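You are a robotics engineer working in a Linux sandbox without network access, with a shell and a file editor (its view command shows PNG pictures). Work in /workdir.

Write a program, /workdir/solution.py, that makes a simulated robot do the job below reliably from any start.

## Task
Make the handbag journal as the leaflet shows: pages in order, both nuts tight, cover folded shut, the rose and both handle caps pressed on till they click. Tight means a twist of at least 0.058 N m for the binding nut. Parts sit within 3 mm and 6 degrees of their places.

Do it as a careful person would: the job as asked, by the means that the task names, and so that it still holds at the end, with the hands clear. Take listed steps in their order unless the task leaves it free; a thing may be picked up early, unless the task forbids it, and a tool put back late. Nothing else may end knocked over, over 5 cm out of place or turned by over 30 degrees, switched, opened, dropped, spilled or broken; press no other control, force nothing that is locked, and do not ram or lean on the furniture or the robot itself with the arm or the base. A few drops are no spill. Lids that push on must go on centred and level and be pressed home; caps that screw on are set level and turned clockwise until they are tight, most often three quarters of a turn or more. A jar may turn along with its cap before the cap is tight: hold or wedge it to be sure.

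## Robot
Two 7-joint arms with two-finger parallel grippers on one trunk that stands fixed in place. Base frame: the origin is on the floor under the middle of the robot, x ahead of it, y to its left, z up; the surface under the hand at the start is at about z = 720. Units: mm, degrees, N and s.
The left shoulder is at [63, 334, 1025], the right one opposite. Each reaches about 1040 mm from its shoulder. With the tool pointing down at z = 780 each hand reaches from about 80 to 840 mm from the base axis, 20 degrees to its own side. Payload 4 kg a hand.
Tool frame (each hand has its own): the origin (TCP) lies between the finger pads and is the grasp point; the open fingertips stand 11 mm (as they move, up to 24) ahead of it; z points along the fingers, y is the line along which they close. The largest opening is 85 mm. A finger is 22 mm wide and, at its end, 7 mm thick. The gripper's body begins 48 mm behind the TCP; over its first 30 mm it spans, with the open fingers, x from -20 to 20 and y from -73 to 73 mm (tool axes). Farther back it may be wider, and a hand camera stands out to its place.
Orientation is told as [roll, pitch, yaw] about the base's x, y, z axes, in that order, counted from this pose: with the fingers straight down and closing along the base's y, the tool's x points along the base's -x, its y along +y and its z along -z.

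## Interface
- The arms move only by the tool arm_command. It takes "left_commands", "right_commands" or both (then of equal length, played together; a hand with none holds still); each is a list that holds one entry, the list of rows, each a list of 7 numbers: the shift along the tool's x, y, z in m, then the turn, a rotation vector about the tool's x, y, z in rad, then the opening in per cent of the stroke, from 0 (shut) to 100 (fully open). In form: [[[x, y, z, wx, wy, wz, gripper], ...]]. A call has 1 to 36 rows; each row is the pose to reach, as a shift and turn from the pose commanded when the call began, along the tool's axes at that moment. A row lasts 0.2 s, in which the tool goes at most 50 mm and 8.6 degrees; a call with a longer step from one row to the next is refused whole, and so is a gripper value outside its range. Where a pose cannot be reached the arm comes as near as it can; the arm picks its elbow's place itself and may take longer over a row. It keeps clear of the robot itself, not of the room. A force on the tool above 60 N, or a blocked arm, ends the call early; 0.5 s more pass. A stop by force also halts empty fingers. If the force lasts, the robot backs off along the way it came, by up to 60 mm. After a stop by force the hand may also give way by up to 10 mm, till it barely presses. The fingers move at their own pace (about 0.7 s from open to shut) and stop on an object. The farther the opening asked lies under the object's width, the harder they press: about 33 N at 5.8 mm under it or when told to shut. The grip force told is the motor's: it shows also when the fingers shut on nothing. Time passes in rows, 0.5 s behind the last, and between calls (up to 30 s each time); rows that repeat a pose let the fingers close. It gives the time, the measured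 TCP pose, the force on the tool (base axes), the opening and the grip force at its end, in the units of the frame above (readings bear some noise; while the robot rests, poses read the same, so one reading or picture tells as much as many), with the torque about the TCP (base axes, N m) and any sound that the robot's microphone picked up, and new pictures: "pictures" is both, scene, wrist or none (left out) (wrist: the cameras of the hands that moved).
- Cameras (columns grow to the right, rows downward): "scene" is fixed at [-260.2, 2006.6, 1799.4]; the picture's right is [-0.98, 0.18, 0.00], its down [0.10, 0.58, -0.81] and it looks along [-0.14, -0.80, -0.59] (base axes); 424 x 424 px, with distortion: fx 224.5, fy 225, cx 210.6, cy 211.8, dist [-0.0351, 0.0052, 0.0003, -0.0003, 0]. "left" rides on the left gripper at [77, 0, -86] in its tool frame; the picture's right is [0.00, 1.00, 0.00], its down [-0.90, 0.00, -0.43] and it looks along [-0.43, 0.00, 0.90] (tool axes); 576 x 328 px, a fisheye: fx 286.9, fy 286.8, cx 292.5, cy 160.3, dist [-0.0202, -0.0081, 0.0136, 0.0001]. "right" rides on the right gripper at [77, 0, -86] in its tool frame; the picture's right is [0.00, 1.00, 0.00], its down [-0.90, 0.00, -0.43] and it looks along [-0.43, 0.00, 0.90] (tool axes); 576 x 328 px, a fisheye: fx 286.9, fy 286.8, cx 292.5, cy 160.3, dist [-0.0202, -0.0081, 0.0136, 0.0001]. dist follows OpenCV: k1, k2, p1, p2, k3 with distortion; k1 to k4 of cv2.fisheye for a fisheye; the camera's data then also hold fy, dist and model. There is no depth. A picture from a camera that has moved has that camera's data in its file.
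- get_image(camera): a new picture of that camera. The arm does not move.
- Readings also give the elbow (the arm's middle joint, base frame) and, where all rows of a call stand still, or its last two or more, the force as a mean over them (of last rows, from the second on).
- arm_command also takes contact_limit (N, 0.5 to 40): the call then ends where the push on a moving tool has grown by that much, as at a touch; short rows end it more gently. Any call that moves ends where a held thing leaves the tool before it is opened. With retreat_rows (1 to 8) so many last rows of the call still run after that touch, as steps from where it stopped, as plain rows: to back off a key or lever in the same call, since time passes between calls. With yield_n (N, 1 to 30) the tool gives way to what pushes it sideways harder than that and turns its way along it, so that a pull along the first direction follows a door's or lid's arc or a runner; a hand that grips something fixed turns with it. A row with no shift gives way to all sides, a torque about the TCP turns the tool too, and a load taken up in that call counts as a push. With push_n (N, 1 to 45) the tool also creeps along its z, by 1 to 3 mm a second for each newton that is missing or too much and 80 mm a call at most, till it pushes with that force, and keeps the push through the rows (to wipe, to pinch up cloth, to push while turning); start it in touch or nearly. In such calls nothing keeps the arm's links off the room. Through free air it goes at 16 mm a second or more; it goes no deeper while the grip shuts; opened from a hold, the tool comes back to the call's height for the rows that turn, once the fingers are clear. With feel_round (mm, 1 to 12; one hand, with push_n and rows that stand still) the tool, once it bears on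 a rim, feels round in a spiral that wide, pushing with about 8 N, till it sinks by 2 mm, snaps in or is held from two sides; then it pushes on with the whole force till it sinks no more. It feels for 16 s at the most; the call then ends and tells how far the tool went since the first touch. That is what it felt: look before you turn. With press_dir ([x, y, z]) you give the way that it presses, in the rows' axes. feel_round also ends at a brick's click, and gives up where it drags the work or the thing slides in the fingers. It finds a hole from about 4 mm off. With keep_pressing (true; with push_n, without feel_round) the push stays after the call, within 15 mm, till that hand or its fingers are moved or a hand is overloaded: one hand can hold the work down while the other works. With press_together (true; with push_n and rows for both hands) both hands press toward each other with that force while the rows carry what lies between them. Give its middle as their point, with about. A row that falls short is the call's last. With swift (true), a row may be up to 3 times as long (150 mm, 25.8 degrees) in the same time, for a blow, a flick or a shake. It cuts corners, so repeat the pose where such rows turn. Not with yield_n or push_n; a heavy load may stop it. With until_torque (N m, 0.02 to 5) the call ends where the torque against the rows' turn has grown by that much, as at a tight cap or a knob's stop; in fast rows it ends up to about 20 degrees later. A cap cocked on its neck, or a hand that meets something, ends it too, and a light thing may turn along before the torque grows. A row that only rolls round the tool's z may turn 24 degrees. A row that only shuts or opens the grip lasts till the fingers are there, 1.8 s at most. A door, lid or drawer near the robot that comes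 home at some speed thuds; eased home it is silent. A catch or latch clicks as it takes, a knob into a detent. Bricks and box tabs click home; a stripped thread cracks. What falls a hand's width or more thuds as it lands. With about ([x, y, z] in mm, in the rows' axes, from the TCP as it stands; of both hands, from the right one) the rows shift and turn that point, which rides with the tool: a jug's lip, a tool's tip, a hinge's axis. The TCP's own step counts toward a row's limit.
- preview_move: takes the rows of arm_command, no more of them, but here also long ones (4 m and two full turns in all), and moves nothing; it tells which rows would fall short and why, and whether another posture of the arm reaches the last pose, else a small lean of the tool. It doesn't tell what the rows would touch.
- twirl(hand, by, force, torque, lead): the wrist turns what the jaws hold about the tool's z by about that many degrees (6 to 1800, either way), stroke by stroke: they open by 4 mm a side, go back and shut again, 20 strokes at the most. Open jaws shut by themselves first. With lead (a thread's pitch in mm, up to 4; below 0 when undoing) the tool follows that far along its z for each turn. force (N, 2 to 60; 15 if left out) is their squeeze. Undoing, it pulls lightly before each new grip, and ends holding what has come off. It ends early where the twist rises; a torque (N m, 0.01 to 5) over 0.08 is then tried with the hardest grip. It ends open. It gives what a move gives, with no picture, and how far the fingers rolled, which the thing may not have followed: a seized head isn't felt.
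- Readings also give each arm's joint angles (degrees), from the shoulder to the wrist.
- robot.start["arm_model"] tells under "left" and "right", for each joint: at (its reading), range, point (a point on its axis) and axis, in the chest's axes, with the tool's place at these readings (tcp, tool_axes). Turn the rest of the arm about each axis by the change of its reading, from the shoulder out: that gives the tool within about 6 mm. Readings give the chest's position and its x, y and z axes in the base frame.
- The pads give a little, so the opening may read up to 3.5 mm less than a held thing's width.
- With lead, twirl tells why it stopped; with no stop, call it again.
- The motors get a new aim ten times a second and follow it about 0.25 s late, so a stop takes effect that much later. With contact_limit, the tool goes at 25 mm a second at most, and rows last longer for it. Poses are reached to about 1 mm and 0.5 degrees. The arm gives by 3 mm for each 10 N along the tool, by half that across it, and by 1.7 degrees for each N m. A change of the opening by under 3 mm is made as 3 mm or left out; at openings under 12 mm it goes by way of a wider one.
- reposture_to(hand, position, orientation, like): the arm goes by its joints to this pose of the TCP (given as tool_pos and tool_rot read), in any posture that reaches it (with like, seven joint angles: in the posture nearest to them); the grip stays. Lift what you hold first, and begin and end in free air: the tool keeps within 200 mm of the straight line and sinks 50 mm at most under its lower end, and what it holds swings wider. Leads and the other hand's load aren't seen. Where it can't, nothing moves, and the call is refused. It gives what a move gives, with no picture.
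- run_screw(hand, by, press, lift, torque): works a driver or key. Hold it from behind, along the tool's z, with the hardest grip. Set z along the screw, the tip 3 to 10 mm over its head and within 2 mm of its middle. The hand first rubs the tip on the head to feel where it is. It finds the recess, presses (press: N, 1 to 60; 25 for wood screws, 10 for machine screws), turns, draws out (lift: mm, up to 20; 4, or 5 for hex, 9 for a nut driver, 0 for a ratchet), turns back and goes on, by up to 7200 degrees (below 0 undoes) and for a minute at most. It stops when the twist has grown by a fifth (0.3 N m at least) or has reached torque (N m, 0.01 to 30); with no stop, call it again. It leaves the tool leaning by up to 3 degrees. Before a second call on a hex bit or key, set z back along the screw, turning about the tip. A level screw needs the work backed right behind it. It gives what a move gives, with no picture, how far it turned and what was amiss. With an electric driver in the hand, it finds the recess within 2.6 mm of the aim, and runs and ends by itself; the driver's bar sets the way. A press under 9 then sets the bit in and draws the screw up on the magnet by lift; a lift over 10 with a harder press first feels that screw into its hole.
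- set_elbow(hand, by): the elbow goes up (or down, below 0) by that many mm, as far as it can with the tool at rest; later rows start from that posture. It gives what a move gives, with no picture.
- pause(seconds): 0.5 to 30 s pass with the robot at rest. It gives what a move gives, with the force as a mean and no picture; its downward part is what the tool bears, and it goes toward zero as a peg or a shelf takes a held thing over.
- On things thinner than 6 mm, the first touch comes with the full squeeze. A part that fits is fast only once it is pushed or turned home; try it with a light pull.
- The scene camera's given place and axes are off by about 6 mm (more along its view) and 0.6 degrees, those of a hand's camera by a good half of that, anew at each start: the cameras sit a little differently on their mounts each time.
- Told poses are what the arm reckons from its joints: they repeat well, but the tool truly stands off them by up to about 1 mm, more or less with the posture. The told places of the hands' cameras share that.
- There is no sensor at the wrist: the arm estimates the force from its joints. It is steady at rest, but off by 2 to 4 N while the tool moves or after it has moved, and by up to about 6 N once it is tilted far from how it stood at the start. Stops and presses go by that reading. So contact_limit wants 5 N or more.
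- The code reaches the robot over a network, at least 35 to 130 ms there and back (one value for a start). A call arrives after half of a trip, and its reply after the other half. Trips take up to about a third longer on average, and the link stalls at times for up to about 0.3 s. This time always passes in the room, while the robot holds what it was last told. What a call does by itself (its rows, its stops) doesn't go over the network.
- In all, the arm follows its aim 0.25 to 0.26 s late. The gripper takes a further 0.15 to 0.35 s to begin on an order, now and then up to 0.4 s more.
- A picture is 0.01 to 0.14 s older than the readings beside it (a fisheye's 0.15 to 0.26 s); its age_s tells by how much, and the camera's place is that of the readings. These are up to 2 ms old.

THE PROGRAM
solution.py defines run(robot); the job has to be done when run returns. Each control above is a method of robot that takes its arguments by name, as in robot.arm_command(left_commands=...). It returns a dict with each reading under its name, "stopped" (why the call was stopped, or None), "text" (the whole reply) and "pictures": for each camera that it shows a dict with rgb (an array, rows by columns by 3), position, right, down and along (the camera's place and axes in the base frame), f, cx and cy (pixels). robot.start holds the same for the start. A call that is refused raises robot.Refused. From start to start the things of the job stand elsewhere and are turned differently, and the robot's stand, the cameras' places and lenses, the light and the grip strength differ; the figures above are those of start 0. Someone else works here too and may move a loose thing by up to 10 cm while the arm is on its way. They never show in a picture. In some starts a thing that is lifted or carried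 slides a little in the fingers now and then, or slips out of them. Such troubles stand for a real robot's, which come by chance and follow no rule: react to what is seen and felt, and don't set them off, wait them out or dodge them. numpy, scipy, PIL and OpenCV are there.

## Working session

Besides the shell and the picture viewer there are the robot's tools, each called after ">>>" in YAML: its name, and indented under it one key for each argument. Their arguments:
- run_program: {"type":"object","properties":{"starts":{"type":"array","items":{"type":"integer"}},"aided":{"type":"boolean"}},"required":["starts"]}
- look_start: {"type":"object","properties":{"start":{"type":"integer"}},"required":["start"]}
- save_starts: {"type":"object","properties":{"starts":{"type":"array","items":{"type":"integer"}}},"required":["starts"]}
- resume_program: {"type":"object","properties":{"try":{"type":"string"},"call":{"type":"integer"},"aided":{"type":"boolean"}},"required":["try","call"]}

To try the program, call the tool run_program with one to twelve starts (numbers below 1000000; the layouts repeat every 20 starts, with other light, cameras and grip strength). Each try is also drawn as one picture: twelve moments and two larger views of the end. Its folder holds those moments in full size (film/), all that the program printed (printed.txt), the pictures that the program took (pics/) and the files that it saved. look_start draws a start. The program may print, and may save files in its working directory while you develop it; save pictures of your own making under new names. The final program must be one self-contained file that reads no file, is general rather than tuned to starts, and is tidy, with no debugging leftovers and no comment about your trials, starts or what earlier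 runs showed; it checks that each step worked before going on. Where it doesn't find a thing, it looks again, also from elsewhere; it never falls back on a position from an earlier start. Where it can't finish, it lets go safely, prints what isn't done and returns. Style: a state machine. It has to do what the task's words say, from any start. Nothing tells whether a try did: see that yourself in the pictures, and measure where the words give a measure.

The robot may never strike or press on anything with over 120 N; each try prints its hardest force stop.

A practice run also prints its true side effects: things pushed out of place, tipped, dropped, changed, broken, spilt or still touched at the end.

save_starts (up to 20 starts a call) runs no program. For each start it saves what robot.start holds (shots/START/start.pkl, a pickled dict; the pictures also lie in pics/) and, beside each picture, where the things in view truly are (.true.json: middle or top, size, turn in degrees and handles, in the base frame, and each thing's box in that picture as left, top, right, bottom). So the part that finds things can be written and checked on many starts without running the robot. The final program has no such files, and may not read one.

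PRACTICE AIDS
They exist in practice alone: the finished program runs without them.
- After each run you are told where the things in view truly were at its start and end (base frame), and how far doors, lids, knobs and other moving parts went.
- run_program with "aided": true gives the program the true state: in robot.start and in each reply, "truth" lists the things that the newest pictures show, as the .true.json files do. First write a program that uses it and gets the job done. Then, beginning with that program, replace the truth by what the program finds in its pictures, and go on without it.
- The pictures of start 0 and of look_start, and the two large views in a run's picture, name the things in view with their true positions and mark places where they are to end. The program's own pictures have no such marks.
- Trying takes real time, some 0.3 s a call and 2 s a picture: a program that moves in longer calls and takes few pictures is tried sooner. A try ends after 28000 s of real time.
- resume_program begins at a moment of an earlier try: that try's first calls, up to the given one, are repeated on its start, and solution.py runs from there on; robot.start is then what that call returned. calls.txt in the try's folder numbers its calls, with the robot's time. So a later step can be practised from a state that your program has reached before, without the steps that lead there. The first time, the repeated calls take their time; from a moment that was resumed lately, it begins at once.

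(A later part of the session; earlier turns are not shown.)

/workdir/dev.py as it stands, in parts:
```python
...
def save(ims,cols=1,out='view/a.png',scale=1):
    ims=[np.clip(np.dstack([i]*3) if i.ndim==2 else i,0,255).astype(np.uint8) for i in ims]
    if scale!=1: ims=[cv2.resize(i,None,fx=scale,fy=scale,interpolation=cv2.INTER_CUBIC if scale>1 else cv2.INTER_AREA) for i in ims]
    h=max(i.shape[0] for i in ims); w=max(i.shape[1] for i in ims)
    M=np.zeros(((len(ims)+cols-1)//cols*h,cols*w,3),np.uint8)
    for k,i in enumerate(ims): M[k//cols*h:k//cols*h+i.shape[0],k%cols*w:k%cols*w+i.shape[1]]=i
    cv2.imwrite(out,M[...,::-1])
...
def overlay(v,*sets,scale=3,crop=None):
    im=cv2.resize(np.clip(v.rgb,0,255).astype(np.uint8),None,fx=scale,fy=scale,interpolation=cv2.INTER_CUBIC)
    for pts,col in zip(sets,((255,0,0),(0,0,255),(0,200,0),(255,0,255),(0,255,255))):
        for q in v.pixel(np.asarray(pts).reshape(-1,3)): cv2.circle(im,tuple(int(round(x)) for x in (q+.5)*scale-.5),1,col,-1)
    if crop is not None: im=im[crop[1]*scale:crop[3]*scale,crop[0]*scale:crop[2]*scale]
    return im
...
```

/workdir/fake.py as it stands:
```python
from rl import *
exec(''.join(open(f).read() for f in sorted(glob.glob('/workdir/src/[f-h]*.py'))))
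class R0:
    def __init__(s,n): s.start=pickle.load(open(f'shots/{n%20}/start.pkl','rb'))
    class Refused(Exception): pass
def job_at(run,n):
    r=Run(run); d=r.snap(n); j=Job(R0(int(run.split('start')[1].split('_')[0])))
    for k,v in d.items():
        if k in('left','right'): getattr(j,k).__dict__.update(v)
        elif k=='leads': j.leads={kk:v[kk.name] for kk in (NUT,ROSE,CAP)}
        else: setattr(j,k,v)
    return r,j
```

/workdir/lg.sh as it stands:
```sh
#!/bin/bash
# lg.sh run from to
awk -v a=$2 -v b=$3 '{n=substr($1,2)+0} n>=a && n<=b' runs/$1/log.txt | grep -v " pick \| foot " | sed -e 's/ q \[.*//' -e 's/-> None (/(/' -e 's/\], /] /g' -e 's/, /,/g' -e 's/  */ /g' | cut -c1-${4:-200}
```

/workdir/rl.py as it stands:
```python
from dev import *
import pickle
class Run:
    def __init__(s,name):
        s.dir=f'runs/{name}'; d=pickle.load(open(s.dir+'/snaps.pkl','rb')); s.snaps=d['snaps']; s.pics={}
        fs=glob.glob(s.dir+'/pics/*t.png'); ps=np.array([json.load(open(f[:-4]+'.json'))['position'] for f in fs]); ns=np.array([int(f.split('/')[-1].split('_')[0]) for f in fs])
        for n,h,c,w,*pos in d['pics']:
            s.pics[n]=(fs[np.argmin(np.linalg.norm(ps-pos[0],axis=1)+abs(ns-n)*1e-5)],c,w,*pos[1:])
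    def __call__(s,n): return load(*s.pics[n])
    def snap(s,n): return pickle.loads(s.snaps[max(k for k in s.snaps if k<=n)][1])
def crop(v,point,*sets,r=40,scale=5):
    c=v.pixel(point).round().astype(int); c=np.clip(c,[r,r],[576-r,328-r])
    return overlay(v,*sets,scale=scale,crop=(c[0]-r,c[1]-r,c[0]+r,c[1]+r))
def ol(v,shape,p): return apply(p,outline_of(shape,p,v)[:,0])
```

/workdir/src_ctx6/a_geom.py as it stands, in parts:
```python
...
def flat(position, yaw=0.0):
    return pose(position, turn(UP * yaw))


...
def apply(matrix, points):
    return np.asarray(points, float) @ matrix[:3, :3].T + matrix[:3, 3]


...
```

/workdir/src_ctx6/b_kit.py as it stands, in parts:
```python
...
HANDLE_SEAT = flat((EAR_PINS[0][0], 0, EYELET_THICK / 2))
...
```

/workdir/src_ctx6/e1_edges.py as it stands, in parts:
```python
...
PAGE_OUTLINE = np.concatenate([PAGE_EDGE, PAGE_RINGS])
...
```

>>> run_program:
  starts: [0,11,18,14,2,13,16,5]

```text
start 0: the program ran to its end; ended at 712 s after 380 calls; force stops 0; side effects: none; picture: runs/025_start0/film.png
truly, at the start (base frame, mm): journal cover middle [594.0, 155.0, 753.0], turned 91.0 degrees; board page middle [430.0, 55.0, 735.0], turned -88.0 degrees; board page middle [438.0, -130.0, 735.0], turned -88.0 degrees; board page middle [423.0, 239.0, 735.0], turned -88.0 degrees; board page middle [434.0, -38.0, 735.0], turned -88.0 degrees; board page middle [427.0, 147.0, 735.0], turned -88.0 degrees; bead handle middle [603.0, -210.0, 735.0], turned -134.0 degrees; binding nut middle [355.0, 300.0, 730.0], turned 81.0 degrees; binding nut middle [587.0, 418.0, 730.0], turned 59.0 degrees; rose button middle [547.0, 356.0, 732.0], turned 138.0 degrees; handle cap middle [439.0, -237.0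, 732.0], turned 16.0 degrees; handle cap middle [382.0, -252.0, 732.0], turned 133.0 degrees; page rest middle [431.0, 51.0, 730.0], turned -88.0 degrees; project board middle [525.0, 58.0, 723.0], turned -88.0 degrees; journal cover front panel middle [597.0, 32.0, 735.0], turned to -0.0 degrees (shut 90.0, open 0.0); handle rest middle [588.0, -255.0, 730.0], turned -88.0 degrees
truly, at the end (base frame, mm): journal cover middle [605.0, 52.0, 753.0], turned -87.0 degrees; bead handle middle [608.0, -30.0, 739.0], turned -87.0 degrees; rose button middle [606.0, 30.0, 769.0], turned -149.0 degrees; handle rest middle [588.0, -255.0, 730.0], turned -88.0 degrees
truly, parts that move: journal cover front panel turns from 90 (shut) to 0 (open) degrees: -0 at the start, -0 to 99.1 on the way, 88.9 at the end; journal cover flap turns from 90 (shut) to 0 (open) degrees: -0 at the start, -0 to 99.9 on the way, 93.1 at the end; journal cover top strip turns from 90 (shut) to 0 (open) degrees: -0.1 at the start, -0.2 to 103.1 on the way, 86.2 at the end; journal cover spine turns from 90 (shut) to 0 (open) degrees: -0 at the start, -0 to 101.8 on the way, 90.8 at the end
SURVEY@0 SEAT_COVE@3 SEAT_COVE@19 CALIBRATE@21 SEAT_COVE@48 CALIBRATE@49 STACK_PAG@49 STACK_PAG@64 STACK_PAG@78 STACK_PAG@92 STACK_PAG@106 STACK_PAG@120 MAKE_ROOM@120 MAKE_ROOM@143 FOLD_FRON@153 FOLD_FLAP@190 Trouble while folding the flap: the eyelet did not go over the clasp post
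FOLD_FLAP@213 PRESS_ROS@237 LAY_HANDL@262 Trouble while laying the handle on its pins: the handle has slid in the fingers
LAY_HANDL@279 LAY_HANDL@294 PRESS_CAP@296 Trouble while pressing the caps on: the cap is not where it was
PRESS_CAP@307 PRESS_CAP@340 PRESS_CAP@373 CHECK@373 The journal is finished.
end 380 711.6 real 1637

start 11: the program ran to its end; ended at 284 s after 116 calls; force stops 0; side effects: none; picture: runs/025_start11/film.png
truly, at the start (base frame, mm): journal cover middle [552.0, 64.0, 749.0], turned 71.0 degrees; board page middle [386.0, -105.0, 735.0], turned -88.0 degrees; board page middle [392.0, -290.0, 735.0], turned -88.0 degrees; board page middle [381.0, 80.0, 735.0], turned -88.0 degrees; board page middle [389.0, -197.0, 735.0], turned -88.0 degrees; board page middle [384.0, -12.0, 735.0], turned -88.0 degrees; bead handle middle [545.0, -259.0, 736.0], turned 145.0 degrees; binding nut middle [478.0, 222.0, 730.0], turned 143.0 degrees; binding nut middle [592.0, 230.0, 730.0], turned -149.0 degrees; rose button middle [377.0, 251.0, 732.0], turned 136.0 degrees; handle cap middle [357.0, -437.0, 732.0], turned -165.0 degrees; handle cap middle [314.0, -392.0, 726.0], turned -94.0 degrees; pressing block middle [551.0, -104.0, 730.0], turned -88.0 degrees; journal cover front panel middle [511.0, -53.0, 738.0], turned to -0.5 degrees (shut 90.0, open 0.0); project board middle [481.0, -102.0, 723.0], turned -88.0 degrees; journal cover spine middle [531.0, 3.0, 735.0], turned to 0.0 degrees (shut 90.0, open 0.0)
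truly, at the end (base frame, mm): journal cover middle [554.0, -114.0, 753.0], turned -86.0 degrees; board page middle [552.0, -93.0, 737.0], turned -86.0 degrees; board page middle [553.0, -93.0, 740.0], turned -87.0 degrees; board page middle [381.0, 80.0, 735.0], turned -88.0 degrees; board page middle [389.0, -197.0, 735.0], turned -88.0 degrees; board page middle [384.0, -12.0, 735.0], turned -88.0 degrees; bead handle middle [552.0, -417.0, 736.0], turned 148.0 degrees; rose button middle [377.0, 251.0, 732.0], turned 136.0 degrees; handle cap middle [357.0, -437.0, 732.0], turned -165.0 degrees; handle cap middle [314.0, -392.0, 726.0], turned -94.0 degrees; journal cover flap middle [561.0, -221.0, 736.0], turned to 1.0 degrees (shut 90.0, open 0.0); handle rest middle [540.0, -417.0, 730.0], turned -88.0 degrees; journal cover top strip middle [559.0, -179.0, 735.0], turned to 0.4 degrees (shut 90.0, open 0.0); pressing block middle [552.0, -104.0, 730.0], turned -88.0 degrees; project board middle [481.0, -102.0, 723.0], turned -88.0 degrees; page rest middle [387.0, -109.0, 730.0], turned -88.0 degrees
truly, parts that move: journal cover front panel turns from 90 (shut) to 0 (open) degrees: -0.5 at the start, -0.5 to -0.2 on the way, -0.2 at the end; journal cover spine turns from 90 (shut) to 0 (open) degrees: 0 at the start, 0 to 0.3 on the way, 0.3 at the end; journal cover flap turns from 90 (shut) to 0 (open) degrees: 1.3 at the start, 1 to 1.3 on the way, 1 at the end; journal cover top strip turns from 90 (shut) to 0 (open) degrees: 2.8 at the start, 0.4 to 3.3 on the way, 0.4 at the end
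SURVEY@0 SEAT_COVE@4 SEAT_COVE@19 SEAT_COVE@37 CALIBRATE@39 SEAT_COVE@66 CALIBRATE@67 STACK_PAG@67 STACK_PAG@82 Trouble while stacking the pages: the yellow page does not lie on the stack
STACK_PAG@98 Trouble while stacking the pages: not all pages were found
STACK_PAG@106 Trouble while stacking the pages: not all pages were found
end 116 282.9 real 283
QUIT

start 18: the program ran to its end; ended at 871 s after 454 calls; force stops 0; side effects: none; picture: runs/025_start18/film.png
truly, at the start (base frame, mm): journal cover middle [635.0, 137.0, 753.0], turned 108.0 degrees; board page middle [480.0, 30.0, 735.0], turned -90.0 degrees; board page middle [480.0, -155.0, 735.0], turned -90.0 degrees; board page middle [480.0, 215.0, 735.0], turned -90.0 degrees; board page middle [480.0, -63.0, 735.0], turned -90.0 degrees; board page middle [480.0, 122.0, 735.0], turned -90.0 degrees; bead handle middle [667.0, -220.0, 735.0], turned 136.0 degrees; binding nut middle [611.0, 369.0, 730.0], turned 34.0 degrees; binding nut middle [695.0, 314.0, 730.0], turned -58.0 degrees; rose button middle [515.0, 373.0, 732.0], turned -138.0 degrees; handle cap middle [540.0, -217.0, 732.0], turned 176.0 degrees; handle cap middle [513.0, -370.0, 726.0], turned -175.0 degrees; journal cover flap middle [602.0, 239.0, 734.0], turned to -0.0 degrees (shut 90.0, open 0.0); journal cover top strip middle [615.0, 199.0, 735.0], turned to -0.1 degrees (shut 90.0, open 0.0); page rest middle [480.0, 26.0, 730.0], turned -90.0 degrees; handle rest middle [625.0, -286.0, 730.0], turned -90.0 degrees
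truly, at the end (base frame, mm): journal cover middle [654.0, -3.0, 753.0], turned -89.0 degrees; bead handle middle [656.0, -85.0, 739.0], turned -89.0 degrees; rose button middle [655.0, -25.0, 769.0], turned -62.0 degrees; handle cap middle [541.0, -217.0, 732.0], turned 176.0 degrees; handle cap middle [513.0, -370.0, 726.0], turned -175.0 degrees; handle rest middle [626.0, -286.0, 730.0], turned -90.0 degrees
truly, parts that move: journal cover flap turns from 90 (shut) to 0 (open) degrees: -0 at the start, -0 to 100.1 on the way, 93.1 at the end; journal cover top strip turns from 90 (shut) to 0 (open) degrees: -0.1 at the start, -0.2 to 101.3 on the way, 86.2 at the end; journal cover spine turns from 90 (shut) to 0 (open) degrees: -0.1 at the start, -0.1 to 101.8 on the way, 91.1 at the end; journal cover front panel turns from 90 (shut) to 0 (open) degrees: -0 at the start, -0 to 99.1 on the way, 88.5 at the end
SURVEY@0 SEAT_COVE@3 SEAT_COVE@19 CALIBRATE@21 SEAT_COVE@48 CALIBRATE@49 STACK_PAG@49 STACK_PAG@64 STACK_PAG@78 STACK_PAG@92 STACK_PAG@106 STACK_PAG@120 MAKE_ROOM@120 MAKE_ROOM@141 FOLD_FRON@151 FOLD_FLAP@188 PRESS_ROS@211 LAY_HANDL@236 LAY_HANDL@251 LAY_HANDL@266 LAY_HANDL@282 LAY_HANDL@297 LAY_HANDL@313 LAY_HANDL@329 LAY_HANDL@344 Trouble while laying the handle on its pins: the right arm stopped: stopped in row 3 (right hand): the held thing left the tool; the commanded pose is now the measured one
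LAY_HANDL@356 LAY_HANDL@371 LAY_HANDL@387 LAY_HANDL@403 LAY_HANDL@419 LAY_HANDL@435 Not done: laying the handle on its pins, pressing the caps on, checking the finished journal
end 454 870.6 real 1571

start 14: the program ran to its end; ended at 637 s after 339 calls; force stops 0; side effects: none; picture: runs/025_start14/film.png
truly, at the start (base frame, mm): journal cover middle [584.0, 130.0, 753.0], turned -89.0 degrees; board page middle [419.0, 147.0, 735.0], turned -89.0 degrees; board page middle [423.0, -38.0, 735.0], turned -89.0 degrees; board page middle [414.0, 332.0, 735.0], turned -89.0 degrees; board page middle [421.0, 54.0, 735.0], turned -89.0 degrees; board page middle [416.0, 239.0, 735.0], turned -89.0 degrees; bead handle middle [577.0, -96.0, 736.0], turned 27.0 degrees; binding nut middle [520.0, 517.0, 730.0], turned -157.0 degrees; binding nut middle [576.0, 360.0, 730.0], turned 166.0 degrees; rose button middle [421.0, 510.0, 732.0], turned 50.0 degrees; handle cap middle [462.0, -166.0, 732.0], turned 159.0 degrees; handle cap middle [379.0, -181.0, 732.0], turned -142.0 degrees; page rest middle [419.0, 143.0, 730.0], turned -89.0 degrees; journal cover flap middle [587.0, 23.0, 735.0], turned to -0.0 degrees (shut 90.0, open 0.0); journal cover top strip middle [586.0, 65.0, 735.0], turned to -0.0 degrees (shut 90.0, open 0.0); project board middle [514.0, 149.0, 723.0], turned -89.0 degrees
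truly, at the end (base frame, mm): journal cover middle [597.0, 134.0, 753.0], turned -86.0 degrees; bead handle middle [602.0, 52.0, 739.0], turned -86.0 degrees; rose button middle [598.0, 112.0, 769.0], turned 79.0 degrees; page rest middle [420.0, 143.0, 730.0], turned -89.0 degrees; journal cover spine middle [593.0, 184.0, 748.0], turned to 90.3 degrees (shut 90.0, open 0.0); project board middle [514.0, 149.0, 723.0], turned -89.0 degrees; pressing block middle [592.0, 151.0, 730.0], turned -88.0 degrees
truly, parts that move: journal cover flap turns from 90 (shut) to 0 (open) degrees: -0 at the start, -0 to 99.9 on the way, 93.1 at the end; journal cover top strip turns from 90 (shut) to 0 (open) degrees: -0 at the start, -0.2 to 103.6 on the way, 86.2 at the end; journal cover front panel turns from 90 (shut) to 0 (open) degrees: -0 at the start, -0 to 99.1 on the way, 89.4 at the end; journal cover spine turns from 90 (shut) to 0 (open) degrees: 0 at the start, 0 to 101.8 on the way, 90.3 at the end
SURVEY@0 SEAT_COVE@2 CALIBRATE@3 SEAT_COVE@30 CALIBRATE@31 STACK_PAG@31 STACK_PAG@46 STACK_PAG@60 STACK_PAG@74 STACK_PAG@88 STACK_PAG@102 MAKE_ROOM@102 MAKE_ROOM@123 FOLD_FRON@133 FOLD_FLAP@171 Trouble while folding the flap: the eyelet did not go over the clasp post
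FOLD_FLAP@194 PRESS_ROS@212 LAY_HANDL@246 LAY_HANDL@261 PRESS_CAP@263 PRESS_CAP@297 PRESS_CAP@332 CHECK@332 The journal is finished.
end 339 637.4 real 1664

start 2: the program ran to its end; ended at 640 s after 334 calls; force stops 0; side effects: none; picture: runs/025_start2/film.png
truly, at the start (base frame, mm): journal cover middle [544.0, 44.0, 751.0], turned 97.0 degrees; board page middle [380.0, -86.0, 735.0], turned -90.0 degrees; board page middle [382.0, -271.0, 735.0], turned -90.0 degrees; board page middle [379.0, 99.0, 735.0], turned -90.0 degrees; board page middle [381.0, -179.0, 735.0], turned -90.0 degrees; board page middle [380.0, 6.0, 735.0], turned -90.0 degrees; bead handle middle [539.0, -269.0, 736.0], turned 162.0 degrees; binding nut middle [366.0, 249.0, 730.0], turned -30.0 degrees; binding nut middle [521.0, 249.0, 730.0], turned -84.0 degrees; rose button middle [417.0, 216.0, 732.0], turned 17.0 degrees; handle cap middle [406.0, -326.0, 732.0], turned 78.0 degrees; handle cap middle [336.0, -423.0, 732.0], turned -16.0 degrees; journal cover front panel middle [558.0, -79.0, 740.0], turned to -0.3 degrees (shut 90.0, open 0.0); pressing block middle [545.0, -90.0, 730.0], turned -90.0 degrees; project board middle [475.0, -86.0, 723.0], turned -90.0 degrees; journal cover spine middle [552.0, -21.0, 737.0], turned to -0.8 degrees (shut 90.0, open 0.0)
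truly, at the end (base frame, mm): journal cover middle [546.0, -108.0, 753.0], turned -88.0 degrees; bead handle middle [549.0, -190.0, 739.0], turned -88.0 degrees; binding nut middle [366.0, 250.0, 730.0], turned -30.0 degrees; binding nut middle [521.0, 249.0, 730.0], turned -84.0 degrees; rose button middle [547.0, -130.0, 769.0], turned 93.0 degrees; handle cap middle [479.0, -144.0, 748.0], turned 26.0 degrees; handle cap middle [615.0, -139.0, 748.0], turned 127.0 degrees; journal cover top strip middle [548.0, -160.0, 749.0], turned to 86.2 degrees (shut 90.0, open 0.0); journal cover flap middle [547.0, -132.0, 763.0], turned to 93.1 degrees (shut 90.0, open 0.0); journal cover front panel middle [546.0, -104.0, 761.0], turned to 88.0 degrees (shut 90.0, open 0.0); pressing block middle [551.0, -89.0, 730.0], turned -89.0 degrees; project board middle [476.0, -86.0, 723.0], turned -90.0 degrees; journal cover spine middle [544.0, -57.0, 748.0], turned to 91.6 degrees (shut 90.0, open 0.0); handle rest middle [528.0, -401.0, 730.0], turned -90.0 degrees; page rest middle [381.0, -90.0, 730.0], turned -90.0 degrees; handbag journal leaflet middle [795.0, 23.0, 853.0], turned -101.0 degrees
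truly, parts that move: journal cover front panel turns from 90 (shut) to 0 (open) degrees: -0.3 at the start, -0.3 to 99.1 on the way, 88 at the end; journal cover spine turns from 90 (shut) to 0 (open) degrees: -0.8 at the start, -0.9 to 101.8 on the way, 91.6 at the end; journal cover flap turns from 90 (shut) to 0 (open) degrees: 0.5 at the start, 0 to 100.1 on the way, 93.1 at the end; journal cover top strip turns from 90 (shut) to 0 (open) degrees: 0.9 at the start, -0.2 to 93.9 on the way, 86.2 at the end
SURVEY@0 SEAT_COVE@3 SEAT_COVE@18 SEAT_COVE@35 CALIBRATE@36 SEAT_COVE@63 CALIBRATE@64 STACK_PAG@64 STACK_PAG@79 STACK_PAG@93 STACK_PAG@107 STACK_PAG@121 STACK_PAG@135 MAKE_ROOM@135 FOLD_FRON@150 FOLD_FLAP@188 PRESS_ROS@205 LAY_HANDL@229 LAY_HANDL@244 PRESS_CAP@246 PRESS_CAP@277 Trouble while pressing the caps on: the cap has slid in the fingers
PRESS_CAP@297 PRESS_CAP@329 CHECK@329 Trouble while checking the finished journal: a cap is not on its pin
end 334 639.1 real 1360
QUIT

start 13: the program ran to its end; ended at 938 s after 440 calls; force stops 0; side effects: none; picture: runs/025_start13/film.png
truly, at the start (base frame, mm): journal cover middle [501.0, 95.0, 753.0], turned -88.0 degrees; board page middle [335.0, 111.0, 735.0], turned -88.0 degrees; board page middle [341.0, -74.0, 735.0], turned -88.0 degrees; board page middle [330.0, 295.0, 735.0], turned -88.0 degrees; board page middle [338.0, 18.0, 735.0], turned -88.0 degrees; board page middle [332.0, 203.0, 735.0], turned -88.0 degrees; bead handle middle [513.0, -286.0, 733.0], turned 55.0 degrees; binding nut middle [282.0, 381.0, 730.0], turned -58.0 degrees; binding nut middle [505.0, 471.0, 730.0], turned 74.0 degrees; rose button middle [312.0, 462.0, 732.0], turned -98.0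 degrees; handle cap middle [289.0, -234.0, 732.0], turned 86.0 degrees; handle cap middle [320.0, -278.0, 732.0], turned 34.0 degrees; page rest middle [335.0, 107.0, 730.0], turned -88.0 degrees; journal cover flap middle [504.0, -12.0, 735.0], turned to -0.0 degrees (shut 90.0, open 0.0); journal cover top strip middle [503.0, 30.0, 735.0], turned to -0.0 degrees (shut 90.0, open 0.0); project board middle [430.0, 113.0, 723.0], turned -88.0 degrees
truly, at the end (base frame, mm): journal cover middle [503.0, 100.0, 752.0], turned -86.0 degrees; bead handle middle [510.0, 18.0, 739.0], turned -85.0 degrees; rose button middle [505.0, 78.0, 769.0], turned -33.0 degrees; handle cap middle [574.0, 71.0, 747.0], turned -122.0 degrees; handle cap middle [438.0, 61.0, 747.0], turned 41.0 degrees; journal cover top strip middle [507.0, 48.0, 748.0], turned to 86.2 degrees (shut 90.0, open 0.0); journal cover flap middle [505.0, 76.0, 763.0], turned to 93.1 degrees (shut 90.0, open 0.0); journal cover front panel middle [503.0, 105.0, 761.0], turned to 89.8 degrees (shut 90.0, open 0.0); pressing block middle [507.0, 115.0, 730.0], turned -88.0 degrees; project board middle [431.0, 114.0, 723.0], turned -88.0 degrees; journal cover spine middle [499.0, 151.0, 747.0], turned to 89.8 degrees (shut 90.0, open 0.0); handle rest middle [491.0, -201.0, 730.0], turned -88.0 degrees; page rest middle [336.0, 107.0, 730.0], turned -88.0 degrees; handbag journal leaflet middle [726.0, 45.0, 853.0], turned -88.0 degrees
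truly, parts that move: journal cover flap turns from 90 (shut) to 0 (open) degrees: -0 at the start, -0.1 to 99 on the way, 93.1 at the end; journal cover top strip turns from 90 (shut) to 0 (open) degrees: -0 at the start, -0.1 to 99.6 on the way, 86.2 at the end; journal cover front panel turns from 90 (shut) to 0 (open) degrees: -0 at the start, -0.1 to 97.6 on the way, 89.8 at the end; journal cover spine turns from 90 (shut) to 0 (open) degrees: 0 at the start, 0 to 98 on the way, 89.8 at the end
SURVEY@0 SEAT_COVE@2 CALIBRATE@3 SEAT_COVE@30 CALIBRATE@31 STACK_PAG@31 STACK_PAG@46 STACK_PAG@60 STACK_PAG@74 STACK_PAG@88 STACK_PAG@102 SET_NUTS@102 SET_NUTS@124 SET_NUTS@156 TIGHTEN_N@156 TIGHTEN_N@210 TIGHTEN_N@260 MAKE_ROOM@260 FOLD_FRON@272 FOLD_FLAP@306 PRESS_ROS@323 LAY_HANDL@348 LAY_HANDL@363 PRESS_CAP@365 PRESS_CAP@396 PRESS_CAP@435 CHECK@435 Trouble while checking the finished journal: a cap is not on its pin
end 440 937.1 real 2269
QUIT

start 16: the program ran to its end; ended at 1162 s after 543 calls; force stops 0; side effects: none; picture: runs/025_start16/film.png
truly, at the start (base frame, mm): journal cover middle [601.0, 44.0, 753.0], turned -88.0 degrees; board page middle [435.0, 60.0, 735.0], turned -88.0 degrees; board page middle [442.0, -125.0, 735.0], turned -88.0 degrees; board page middle [429.0, 245.0, 735.0], turned -88.0 degrees; board page middle [439.0, -33.0, 735.0], turned -88.0 degrees; board page middle [432.0, 152.0, 735.0], turned -88.0 degrees; bead handle middle [672.0, -263.0, 733.0], turned 130.0 degrees; binding nut middle [350.0, 351.0, 727.0], turned 85.0 degrees; binding nut middle [591.0, 284.0, 730.0], turned -130.0 degrees; rose button middle [414.0, 415.0, 732.0], turned -163.0 degrees; handle cap middle [516.0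, -88.0, 732.0], turned -79.0 degrees; handle cap middle [384.0, -270.0, 732.0], turned 47.0 degrees; journal cover front panel middle [597.0, 167.0, 735.0], turned to -0.0 degrees (shut 90.0, open 0.0); journal cover spine middle [599.0, 108.0, 735.0], turned to 0.0 degrees (shut 90.0, open 0.0); page rest middle [436.0, 56.0, 730.0], turned -88.0 degrees; project board middle [530.0, 63.0, 723.0], turned -88.0 degrees
truly, at the end (base frame, mm): journal cover middle [608.0, 45.0, 752.0], turned -87.0 degrees; bead handle middle [613.0, -37.0, 739.0], turned -87.0 degrees; rose button middle [610.0, 23.0, 769.0], turned -69.0 degrees; handle cap middle [678.0, 15.0, 747.0], turned 55.0 degrees; handle cap middle [543.0, 7.0, 747.0], turned -6.0 degrees; journal cover top strip middle [612.0, -6.0, 748.0], turned to 86.2 degrees (shut 90.0, open 0.0); journal cover flap middle [610.0, 21.0, 763.0], turned to 93.1 degrees (shut 90.0, open 0.0); journal cover front panel middle [608.0, 50.0, 761.0], turned to 88.5 degrees (shut 90.0, open 0.0); pressing block middle [608.0, 63.0, 730.0], turned -87.0 degrees; project board middle [531.0, 63.0, 723.0], turned -88.0 degrees; journal cover spine middle [605.0, 96.0, 747.0], turned to 91.2 degrees (shut 90.0, open 0.0); handle rest middle [592.0, -251.0, 730.0], turned -88.0 degrees; page rest middle [436.0, 56.0, 730.0], turned -88.0 degrees; handbag journal leaflet middle [842.0, 96.0, 853.0], turned -85.0 degrees
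truly, parts that move: journal cover front panel turns from 90 (shut) to 0 (open) degrees: -0 at the start, -0.1 to 98.7 on the way, 88.5 at the end; journal cover spine turns from 90 (shut) to 0 (open) degrees: 0 at the start, 0 to 100.7 on the way, 91.2 at the end; journal cover top strip turns from 90 (shut) to 0 (open) degrees: -0 at the start, -0.1 to 98 on the way, 86.2 at the end; journal cover flap turns from 90 (shut) to 0 (open) degrees: -0 at the start, -0.1 to 99 on the way, 93.1 at the end
SURVEY@0 SEAT_COVE@3 CALIBRATE@4 SEAT_COVE@31 CALIBRATE@32 STACK_PAG@32 STACK_PAG@47 STACK_PAG@61 STACK_PAG@75 STACK_PAG@89 STACK_PAG@103 SET_NUTS@103 SET_NUTS@126 Trouble while setting the nuts on their posts: the nut has slid in the fingers
SET_NUTS@170 Trouble while setting the nuts on their posts: the nut has slid in the fingers
SET_NUTS@214 SET_NUTS@272 TIGHTEN_N@272 TIGHTEN_N@326 TIGHTEN_N@376 MAKE_ROOM@376 FOLD_FRON@388 FOLD_FLAP@421 PRESS_ROS@438 LAY_HANDL@462 LAY_HANDL@477 PRESS_CAP@479 PRESS_CAP@511 PRESS_CAP@538 CHECK@538 Trouble while checking the finished journal: a cap is not on its pin
end 543 1161.2 real 2529
QUIT

start 5: the program ran to its end; ended at 942 s after 436 calls; force stops 0; side effects: none; picture: runs/025_start5/film.png
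truly, at the start (base frame, mm): journal cover middle [595.0, 59.0, 753.0], turned -90.0 degrees; board page middle [430.0, 80.0, 735.0], turned -90.0 degrees; board page middle [430.0, -105.0, 735.0], turned -90.0 degrees; board page middle [430.0, 265.0, 735.0], turned -90.0 degrees; board page middle [430.0, -13.0, 735.0], turned -90.0 degrees; board page middle [430.0, 172.0, 735.0], turned -90.0 degrees; bead handle middle [584.0, -284.0, 732.0], turned -47.0 degrees; binding nut middle [450.0, 314.0, 730.0], turned -73.0 degrees; binding nut middle [602.0, 394.0, 730.0], turned 108.0 degrees; rose button middle [535.0, 270.0, 732.0], turned -22.0 degrees; handle cap middle [569.0, -145.0, 732.0], turned -36.0 degrees; handle cap middle [369.0, -259.0, 732.0], turned 87.0 degrees; journal cover flap middle [595.0, -48.0, 735.0], turned to -0.0 degrees (shut 90.0, open 0.0); journal cover top strip middle [595.0, -6.0, 735.0], turned to -0.0 degrees (shut 90.0, open 0.0); handle rest middle [575.0, -236.0, 730.0], turned -90.0 degrees; pressing block middle [595.0, 76.0, 730.0], turned -90.0 degrees
truly, at the end (base frame, mm): journal cover middle [602.0, 61.0, 752.0], turned -90.0 degrees; bead handle middle [603.0, -21.0, 739.0], turned -90.0 degrees; rose button middle [602.0, 39.0, 769.0], turned 53.0 degrees; handle cap middle [534.0, 27.0, 747.0], turned -99.0 degrees; handle cap middle [670.0, 27.0, 747.0], turned -129.0 degrees; journal cover top strip middle [602.0, 9.0, 748.0], turned to 86.2 degrees (shut 90.0, open 0.0); journal cover flap middle [602.0, 37.0, 763.0], turned to 93.1 degrees (shut 90.0, open 0.0); journal cover front panel middle [602.0, 66.0, 761.0], turned to 89.7 degrees (shut 90.0, open 0.0); pressing block middle [605.0,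 80.0, 730.0], turned -89.0 degrees; project board middle [526.0, 80.0, 723.0], turned -90.0 degrees; journal cover spine middle [602.0, 112.0, 747.0], turned to 89.9 degrees (shut 90.0, open 0.0); handle rest middle [576.0, -235.0, 730.0], turned -90.0 degrees; page rest middle [431.0, 76.0, 730.0], turned -90.0 degrees; handbag journal leaflet middle [854.0, 108.0, 853.0], turned -99.0 degrees
truly, parts that move: journal cover flap turns from 90 (shut) to 0 (open) degrees: -0 at the start, -0.1 to 99 on the way, 93.1 at the end; journal cover top strip turns from 90 (shut) to 0 (open) degrees: -0 at the start, -0.1 to 99.3 on the way, 86.2 at the end; journal cover front panel turns from 90 (shut) to 0 (open) degrees: -0 at the start, -0 to 96.2 on the way, 89.7 at the end; journal cover spine turns from 90 (shut) to 0 (open) degrees: 0 at the start, 0 to 98.5 on the way, 89.9 at the end
SURVEY@0 SEAT_COVE@2 CALIBRATE@3 SEAT_COVE@30 CALIBRATE@31 STACK_PAG@31 STACK_PAG@46 STACK_PAG@60 STACK_PAG@74 STACK_PAG@88 STACK_PAG@102 SET_NUTS@102 SET_NUTS@124 SET_NUTS@148 TIGHTEN_N@148 TIGHTEN_N@202 TIGHTEN_N@252 MAKE_ROOM@252 FOLD_FRON@264 FOLD_FLAP@298 PRESS_ROS@315 LAY_HANDL@339 LAY_HANDL@354 PRESS_CAP@356 Trouble while pressing the caps on: the cap did not click
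PRESS_CAP@391 PRESS_CAP@399 PRESS_CAP@431 CHECK@431 Trouble while checking the finished journal: a cap is not on its pin
end 436 941.4 real 2358
QUIT
```

```bash
cd /workdir; ./lg.sh 025_start0 172 236 150 | grep -v "get_image\|close_panel"; echo; ./lg.sh 025_start13 306 323 150 | grep -v "get_image\|close_panel"
```

```text
[177 344s] corner left -> [17.63,-1.13,40.66]
[178 347s] left touch ([593.7,81.7,773.0] 2.5,131.0) -> True ([595.1,82.4,784.8] 2.3,131.1) w 0.0 F [0.1,-0.1,2.7]
[178 347s] corner left -> [18.32,-1.46,30.76]
[179 348s] corner left -> [20.82,-0.61,30.29]
[180 350s] left touch ([593.5,84.9,773.0] 2.5,131.0) -> True ([594.0,85.6,784.1] 2.2,130.8) w 0.0 F [0.1,-0.4,3.1]
[180 350s] corner left -> [21.46,-0.51,30.14]
[181 351s] corner left -> [25.02,-0.74,29.19]
[182 352s] left touch ([593.4,89.1,773.0] 2.5,131.0) -> True ([593.7,89.7,782.0] 2.5,131.1) w 0.0 F [0.0,0.9,1.1]
[182 352s] corner left -> [25.67,-0.37,27.96]
[183 354s] corner left -> [27.74,-1.06,27.36]
[184 355s] left touch ([593.2,91.8,773.0] 2.5,131.0) -> True ([594.4,92.1,779.1] 2.6,131.1) w 0.0 F [-0.3,-0.1,1.4]
[184 355s] corner left -> [28.04,-1.2,25.06]
[188 358s] left push 8 ([592.9,95.4,779.4] 2.4,130.8) w 0.0 F [-2.0,-2.2,7.6]
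[190 361s] left push 14 ([593.9,94.0,779.1] 2.5,130.9) w 0.0 F [-3.8,2.6,13.8]
[190 361s] == FOLD_FLAP real 608
[200 378s] corner right -> [-14.7,31.67,43.39]
[201 380s] right touch ([564.5,17.7,773.0] 2.7,131.0) -> True ([564.8,17.8,794.8] 2.9,131.0) w 0.0 F [0.7,1.9,1.9]
[201 380s] corner right -> [-14.6,31.73,40.79]
[202 381s] corner right -> [-18.28,32.14,39.59]
[203 383s] right touch ([564.7,14.1,773.0] 2.7,131.0) -> True ([564.8,14.0,793.1] 2.9,131.0) w 0.0 F [0.1,1.7,2.7]
[203 383s] corner right -> [-18.39,31.92,39.09]
[204 384s] corner right -> [-21.07,32.34,37.99]
[205 385s] right touch ([564.8,11.3,773.0] 2.7,131.0) -> True ([564.5,11.0,791.6] 2.9,131.0) w 0.0 F [0.4,1.6,3.2]
[205 385s] corner right -> [-21.37,32.36,37.59]
[206 387s] corner right -> [-23.5,31.79,36.49]
[207 388s] right touch ([565.0,8.9,773.0] 2.7,131.0) -> True ([565.0,8.2,790.1] 2.6,130.5) w 0.0 F [0.1,0.9,2.6]
[207 388s] corner right -> [-24.03,31.98,36.22]
[208 392s] corner right -> [-18.49,29.81,37.21]
[209 393s] right touch ([564.7,13.9,773.0] 2.7,131.0) -> True ([566.5,14.2,791.9] 2.3,131.1) w 0.0 F [-0.5,-0.1,2.9]
[209 393s] corner right -> [-18.31,30.01,37.86]
[210 394s] corner right -> [-17.91,29.93,37.46]
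[211 396s] right touch ([564.7,14.5,773.0] 2.7,131.0) -> True ([566.6,14.6,791.7] 2.3,131.1) w 0.0 F [-1.5,-2.3,4.9]
[211 396s] corner right -> [-17.91,29.93,37.66]
[211 396s] XX Trouble the eyelet did not go over the clasp post
[212 397s] right grip 6.0 ([566.4,14.2,792.0] 2.3,131.0) w 6.1 F [0.8,0.2,2.7]
[213 398s] == FOLD_FLAP real 787
[222 416s] corner right -> [-13.34,32.15,43.32]
[223 417s] right touch ([564.5,19.0,773.0] 2.7,131.0) -> True ([563.9,18.6,794.3] 2.7,130.9) w 0.0 F [-0.3,0.9,2.4]
[223 417s] corner right -> [-13.72,32.57,40.32]
[224 419s] corner right -> [-17.24,32.24,39.02]
[225 420s] right touch ([564.7,15.1,773.0] 2.7,131.0) -> True ([564.3,14.7,792.3] 2.7,130.9) w 0.0 F [-0.4,1.2,2.4]
[225 420s] corner right -> [-17.64,32.36,38.32]
[226 422s] corner right -> [-20.33,32.59,37.42]
[227 423s] right touch ([564.8,12.1,773.0] 2.7,131.0) -> True ([564.2,11.4,790.8] 2.7,130.9) w 0.0 F [0.2,0.6,2.5]
[227 423s] corner right -> [-20.93,32.62,36.82]
[228 424s] corner right -> [-23.34,32.43,35.12]
[229 426s] right touch ([564.9,9.1,773.0] 2.7,131.0) -> True ([564.3,8.3,787.9] 2.7,131.0) w 0.0 F [-0.4,-0.1,2.5]
[229 426s] corner right -> [-24.06,32.7,33.89]
[230 429s] corner right -> [-13.9,30.26,35.86]
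[231 431s] right touch ([564.5,18.5,773.0] 2.7,131.0) -> True ([562.8,22.5,779.6] 3.1,131.0) w 0.0 F [-0.2,2.2,1.2]
[231 431s] corner right -> [-9.81,33.59,25.59]
[235 435s] right push 8 ([565.5,-3.1,779.6] 2.7,119.5) w 0.0 F [-2.5,1.7,8.5]
[235 435s] locate ['V235'] ([595.0,49.4,735.2] 92.7,0.0) -> [([599.0,49.9,735.2] 92.7,0.0),0.36]
[236 437s] right push 12 ([565.7,-3.1,779.6] 2.8,119.4) w 0.0 F [-2.9,0.9,12.0]

[306 671s] left push 14 ([499.3,142.4,779.3] 2.6,130.7) w 0.0 F [-0.6,1.4,15.1]
[306 671s] == FOLD_FLAP real 1678
[316 690s] corner right -> [-12.98,32.35,43.78]
[317 693s] right touch ([470.8,67.7,772.9] 2.5,131.0) -> True ([470.4,67.7,780.4] 2.7,130.9) w 0.0 F [1.0,-0.7,1.9]
[317 693s] corner right -> [-12.97,32.53,26.48]
[321 697s] right push 8 ([472.0,45.8,779.9] 2.4,119.7) w 0.0 F [-1.3,2.0,7.9]
[321 697s] locate ['V321'] ([501.6,97.6,735.2] 92.5,0.0) -> [([503.6,97.6,735.2] 94.5,0.0),0.34]
[322 699s] right push 12 ([472.0,45.7,780.0] 2.5,119.5) w 0.0 F [-2.1,0.6,11.6]
[323 701s] == PRESS_ROSE real 1783
```

```bash
cd /workdir && for s in 0 14 18 2 13 16 5; do echo -n "$s: "; awk '/== FOLD_FRONT/,/== PRESS_ROSE/' runs/025_start$s/log.txt | grep "corner\|== FOLD_FLAP\|locate" | sed -e 's/.*corner [a-z]* -> //' -e 's/.*== FOLD_FLAP.*/|FLAP|/' -e 's/.*locate.*), \([0-9.]*\)\]/pic=\1/' | uniq | tr -d ' ' | tr '\n' ' ' | sed -e 's/\[\([-0-9]*\.[0-9]\)[0-9]*,[-0-9.]*,\([-0-9]*\.[0-9]\)[0-9]*\]/\1,\2/g'; echo; done
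```

```text
0: -43.9,0.9 -75.6,0.7 17.6,40.6 18.3,30.7 20.8,30.2 21.4,30.1 25.0,29.1 25.6,27.9 27.7,27.3 28.0,25.0 |FLAP| -14.7,43.3 -14.6,40.7 -18.2,39.5 -18.3,39.0 -21.0,37.9 -21.3,37.5 -23.5,36.4 -24.0,36.2 -18.4,37.2 -18.3,37.8 -17.9,37.4 -17.9,37.6 |FLAP| -13.3,43.3 -13.7,40.3 -17.2,39.0 -17.6,38.3 -20.3,37.4 -20.9,36.8 -23.3,35.1 -24.0,33.8 -13.9,35.8 -9.8,25.5 pic=0.36 
14: -45.0,1.2 -75.1,1.2 17.0,40.4 17.2,31.2 21.0,30.8 21.6,30.5 24.7,29.0 24.8,28.5 27.2,27.2 27.1,25.2 |FLAP| -13.6,43.9 -13.8,41.1 -18.1,39.3 -18.2,39.1 -21.3,37.5 -21.7,37.1 -23.4,36.7 -24.3,36.0 -17.8,37.3 -17.1,38.3 -16.8,37.9 -17.0,38.2 |FLAP| -14.0,42.1 -14.1,35.9 -18.1,35.2 -18.0,26.8 pic=0.39 
18: -44.5,1.0 -74.6,1.2 18.0,39.9 18.0,30.7 21.5,30.1 22.8,29.6 25.3,29.3 26.7,28.7 28.3,27.9 28.4,25.5 |FLAP| -14.0,43.0 -13.8,41.4 -17.7,39.9 -18.5,39.4 -20.7,38.5 -21.3,37.9 -23.2,37.4 -24.1,27.1 pic=0.38 
2: -44.7,1.2 -74.7,1.4 18.1,39.6 18.8,30.9 22.5,30.3 22.8,30.1 25.9,29.0 26.7,27.7 29.2,27.0 29.5,26.0 |FLAP| -13.7,43.2 -13.0,26.2 pic=0.41 
13: -44.2,1.3 -74.6,1.2 16.9,39.7 16.7,30.9 20.7,29.4 21.1,24.9 |FLAP| -12.9,43.7 -12.9,26.4 pic=0.34 
16: -43.2,1.7 -74.6,1.8 17.4,40.3 17.5,30.7 21.9,29.1 22.4,27.3 |FLAP| -14.0,43.0 -13.9,26.8 pic=0.35 
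5: -42.7,1.1 -74.8,1.1 17.0,39.7 17.6,30.8 21.0,29.1 21.6,24.6 |FLAP| -13.9,43.3 -14.4,26.3 pic=0.33 
```

```bash
cd /workdir && ./lg.sh 025_start11 82 99 190; cat > t5.py <<'E'
from fake import *
r,j=job_at('025_start11',82)
ims=[]
for n in sorted(r.pics):
    if 82<n<=98: ims.append(overlay(r(n),apply(j.cover@flat((21,0,6)),PAGE_OUTLINE[:,0]),scale=2)); print(n)
save(ims[-2:],1)
E
python3 t5.py
```

```text
[82 198s] fit_page V82 ([550.5,-96.6,738.1] 92.0,0.0) -> ([550.5,-96.0,738.5] 91.8,0.9)
[82 198s] == STACK_PAGES real 191
[85 203s] fit_page V85 ([392.0,-289.1,739.0] 91.5,0.0) -> ([391.6,-290.1,737.5] 91.4,0.6)
[87 206s] left touch ([351.6,-291.1,761.5] 1.4,180.0) ([351.6,-291.1,752.5] 1.4,180.0) -> False ([352.2,-291.2,752.0] 1.3,179.9) w 66.4 F [-1.8,0.5,0.8]
[88 208s] left grip 52.0 ([352.1,-291.2,752.0] 1.3,179.8) w 53.6 F [-2.1,0.6,0.9]
[91 213s] fit_page V91 ([551.0,-96.3,768.6] 91.9,0.4) -> ([551.1,-96.5,768.4] 92.2,0.7)
[91 213s] fit_cover ['V91'] ([551.3,-117.6,735.1] 92.0,0.0) -> ([551.2,-117.5,735.1] 91.9,0.0)
[93 217s] left touch ([511.0,-97.5,777.1] 1.5,179.8) ([511.0,-97.5,759.1] 1.5,179.8) -> False ([510.9,-97.8,758.7] 1.3,179.8) w 53.6 F [-1.8,0.6,2.1]
[94 218s] left grip 63.6 ([510.9,-97.8,759.0] 1.3,179.8) w 63.2 F [-1.7,0.6,2.1]
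[96 220s] fit_page V96 ([550.5,-96.5,741.1] 91.9,0.0) -> ([552.0,-93.5,741.6] 93.1,1.0)
[96 220s] XX Trouble the yellow page does not lie on the stack
[97 222s] left grip 69.2 ([510.2,-97.6,788.9] 1.3,179.8) w 69.1 F [-0.6,0.6,-0.4]
[98 223s] == STACK_PAGES real 219
[99 225s] spot_pages V99 -> [[2.48,([388.8,-195.1,739.6] 91.3,0.0),[238.36000061035156,222.83999633789062,193.3800048828125]] [2.56,([383.7,-12.5,737.7] 91.4,0.0),[252.47000122070312,183.470
85
91
96
```

```bash
cd /workdir && ./lg.sh 025_start18 236 253 190; ./lg.sh 025_start18 342 356 190 | grep "fit_\|XX\|!"; ./lg.sh 025_start0 262 280 190; cat > t5.py <<'E'
from fake import *
ims=[]
for run,n in (('025_start18',253),('025_start18',247),('025_start0',274)):
    r,j=job_at(run,n); n=max(k for k in r.pics if k<=n); v=r(n); print(n)
    seat=j.right.bias@j.cover@HANDLE_SEAT
    ims.append(overlay(v,scale=2))
save(ims,1)
E
python3 t5.py
```

```text
[236 460s] == LAY_HANDLE real 1021
[238 466s] fit_bag V238 ([651.6,2.5,734.3] 90.0,0.0) -> ([652.2,1.1,734.3] 90.4,0.0)
[238 466s] fit_handle ['V238'] ([652.5,-32.9,737.3] 90.4,0.0) -> None
[239 469s] spot_handle V239 -> [([701.3,-306.4,736.0] -44.0,0.0),0.81]
[239 469s] fit_handle ['V239'] ([701.3,-306.4,736.0] -44.0,0.0) -> ([702.5,-304.5,731.4] -42.4,4.5)
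[241 476s] fit_handle ['V241','V239'] ([702.5,-304.5,731.4] -42.4,4.5) -> ([702.6,-305.2,731.2] -42.8,4.9)
[243 480s] right touch ([626.7,-246.1,773.6] -124.8,175.1) ([626.7,-246.1,757.6] -124.8,175.1) -> False ([627.5,-246.7,758.9] -125.2,175.0) w 27.9 F [-0.1,-1.8,2.2]
[244 481s] right grip 0 ([627.9,-246.3,758.8] -125.2,175.1) w 10.1 F [1.2,-0.9,2.9]
[247 489s] fit_handle ['V247'] ([653.4,-33.5,761.6] 90.1,0.3) -> ([653.6,-33.4,760.6] 90.0,1.4)
[249 493s] right touch ([662.2,-129.5,774.9] 7.8,178.3) ([662.2,-129.5,759.9] 7.8,178.3) -> False ([662.6,-129.6,758.7] 7.9,178.2) w 9.7 F [1.2,0.8,-1.7]
[250 494s] right grip 19.7 ([662.8,-129.6,759.1] 7.9,178.3) w 19.1 F [1.2,0.8,-1.8]
[251 496s] == LAY_HANDLE real 1063
[253 501s] fit_bag V253 ([652.2,1.1,734.3] 90.4,0.0) -> ([652.6,0.9,734.3] 90.5,0.0)
[253 501s] fit_handle ['V253'] ([652.9,-33.1,737.3] 90.5,0.0) -> ([652.6,-33.4,742.6] 90.6,5.6)
[346 675s] fit_bag V346 ([654.0,-1.6,734.3] 91.0,0.0) -> ([654.0,-1.5,734.3] 91.2,0.0)
[346 675s] fit_handle ['V346'] ([654.7,-35.5,737.3] 91.2,0.0) -> ([654.0,-36.1,746.4] 91.3,10.0)
[347 679s] fit_handle ['V347'] ([654.0,-34.4,736.0] 92.0,0.0) -> ([654.8,-36.1,746.3] 90.8,10.9)
[349 683s] fit_handle ['V349','V347'] ([654.8,-36.1,746.3] 90.8,10.9) -> ([654.5,-35.8,745.9] 90.9,10.0)
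[354 691s] ! arm_command stopped in row 3 (right hand): the held thing left the tool; the commanded pose is now the measured one
[354 691s] XX Trouble the right arm stopped: stopped in row 3 (right hand): the held thing left the tool; the commanded pose is now the measured one
[262 488s] == LAY_HANDLE real 1237
[264 494s] fit_bag V264 ([600.4,52.1,735.2] 92.1,0.0) -> ([600.9,50.1,735.2] 92.4,0.0)
[264 494s] fit_handle ['V264'] ([602.4,16.2,738.2] 92.4,0.0) -> None
[265 497s] spot_handle V265 -> [([639.2,-233.2,736.0] 46.0,0.0),0.78]
[265 497s] fit_handle ['V265'] ([639.2,-233.2,736.0] 46.0,0.0) -> ([639.5,-234.8,737.0] 46.1,4.5)
[267 502s] fit_handle ['V267','V265'] ([639.5,-234.8,737.0] 46.1,4.5) -> ([639.5,-234.8,735.8] 46.0,3.8)
[269 505s] right touch ([612.7,-325.2,765.5] -5.1,176.2) ([612.7,-325.2,749.5] -5.1,176.2) -> False ([612.9,-325.6,749.0] -5.2,176.4) w 27.5 F [-0.2,0.7,-0.5]
[270 507s] right grip 0 ([613.1,-326.2,750.1] -5.2,176.3) w 10.5 F [0.5,0.2,2.8]
[273 514s] fit_handle ['V273'] ([603.5,16.5,760.9] 92.1,0.2) -> None
[273 514s] XX Trouble the handle has slid in the fingers
[277 520s] right touch ([613.1,-326.2,750.1] -5.2,176.3) -> False ([612.3,-326.2,750.5] -4.9,176.4) w 10.5 F [0.8,-0.1,0.3]
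[278 521s] right grip 16.5 ([612.3,-326.2,750.5] -5.4,176.4) w 16.0 F [0.2,-0.1,0.2]
[279 522s] == LAY_HANDLE real 1271
253
247
273
```

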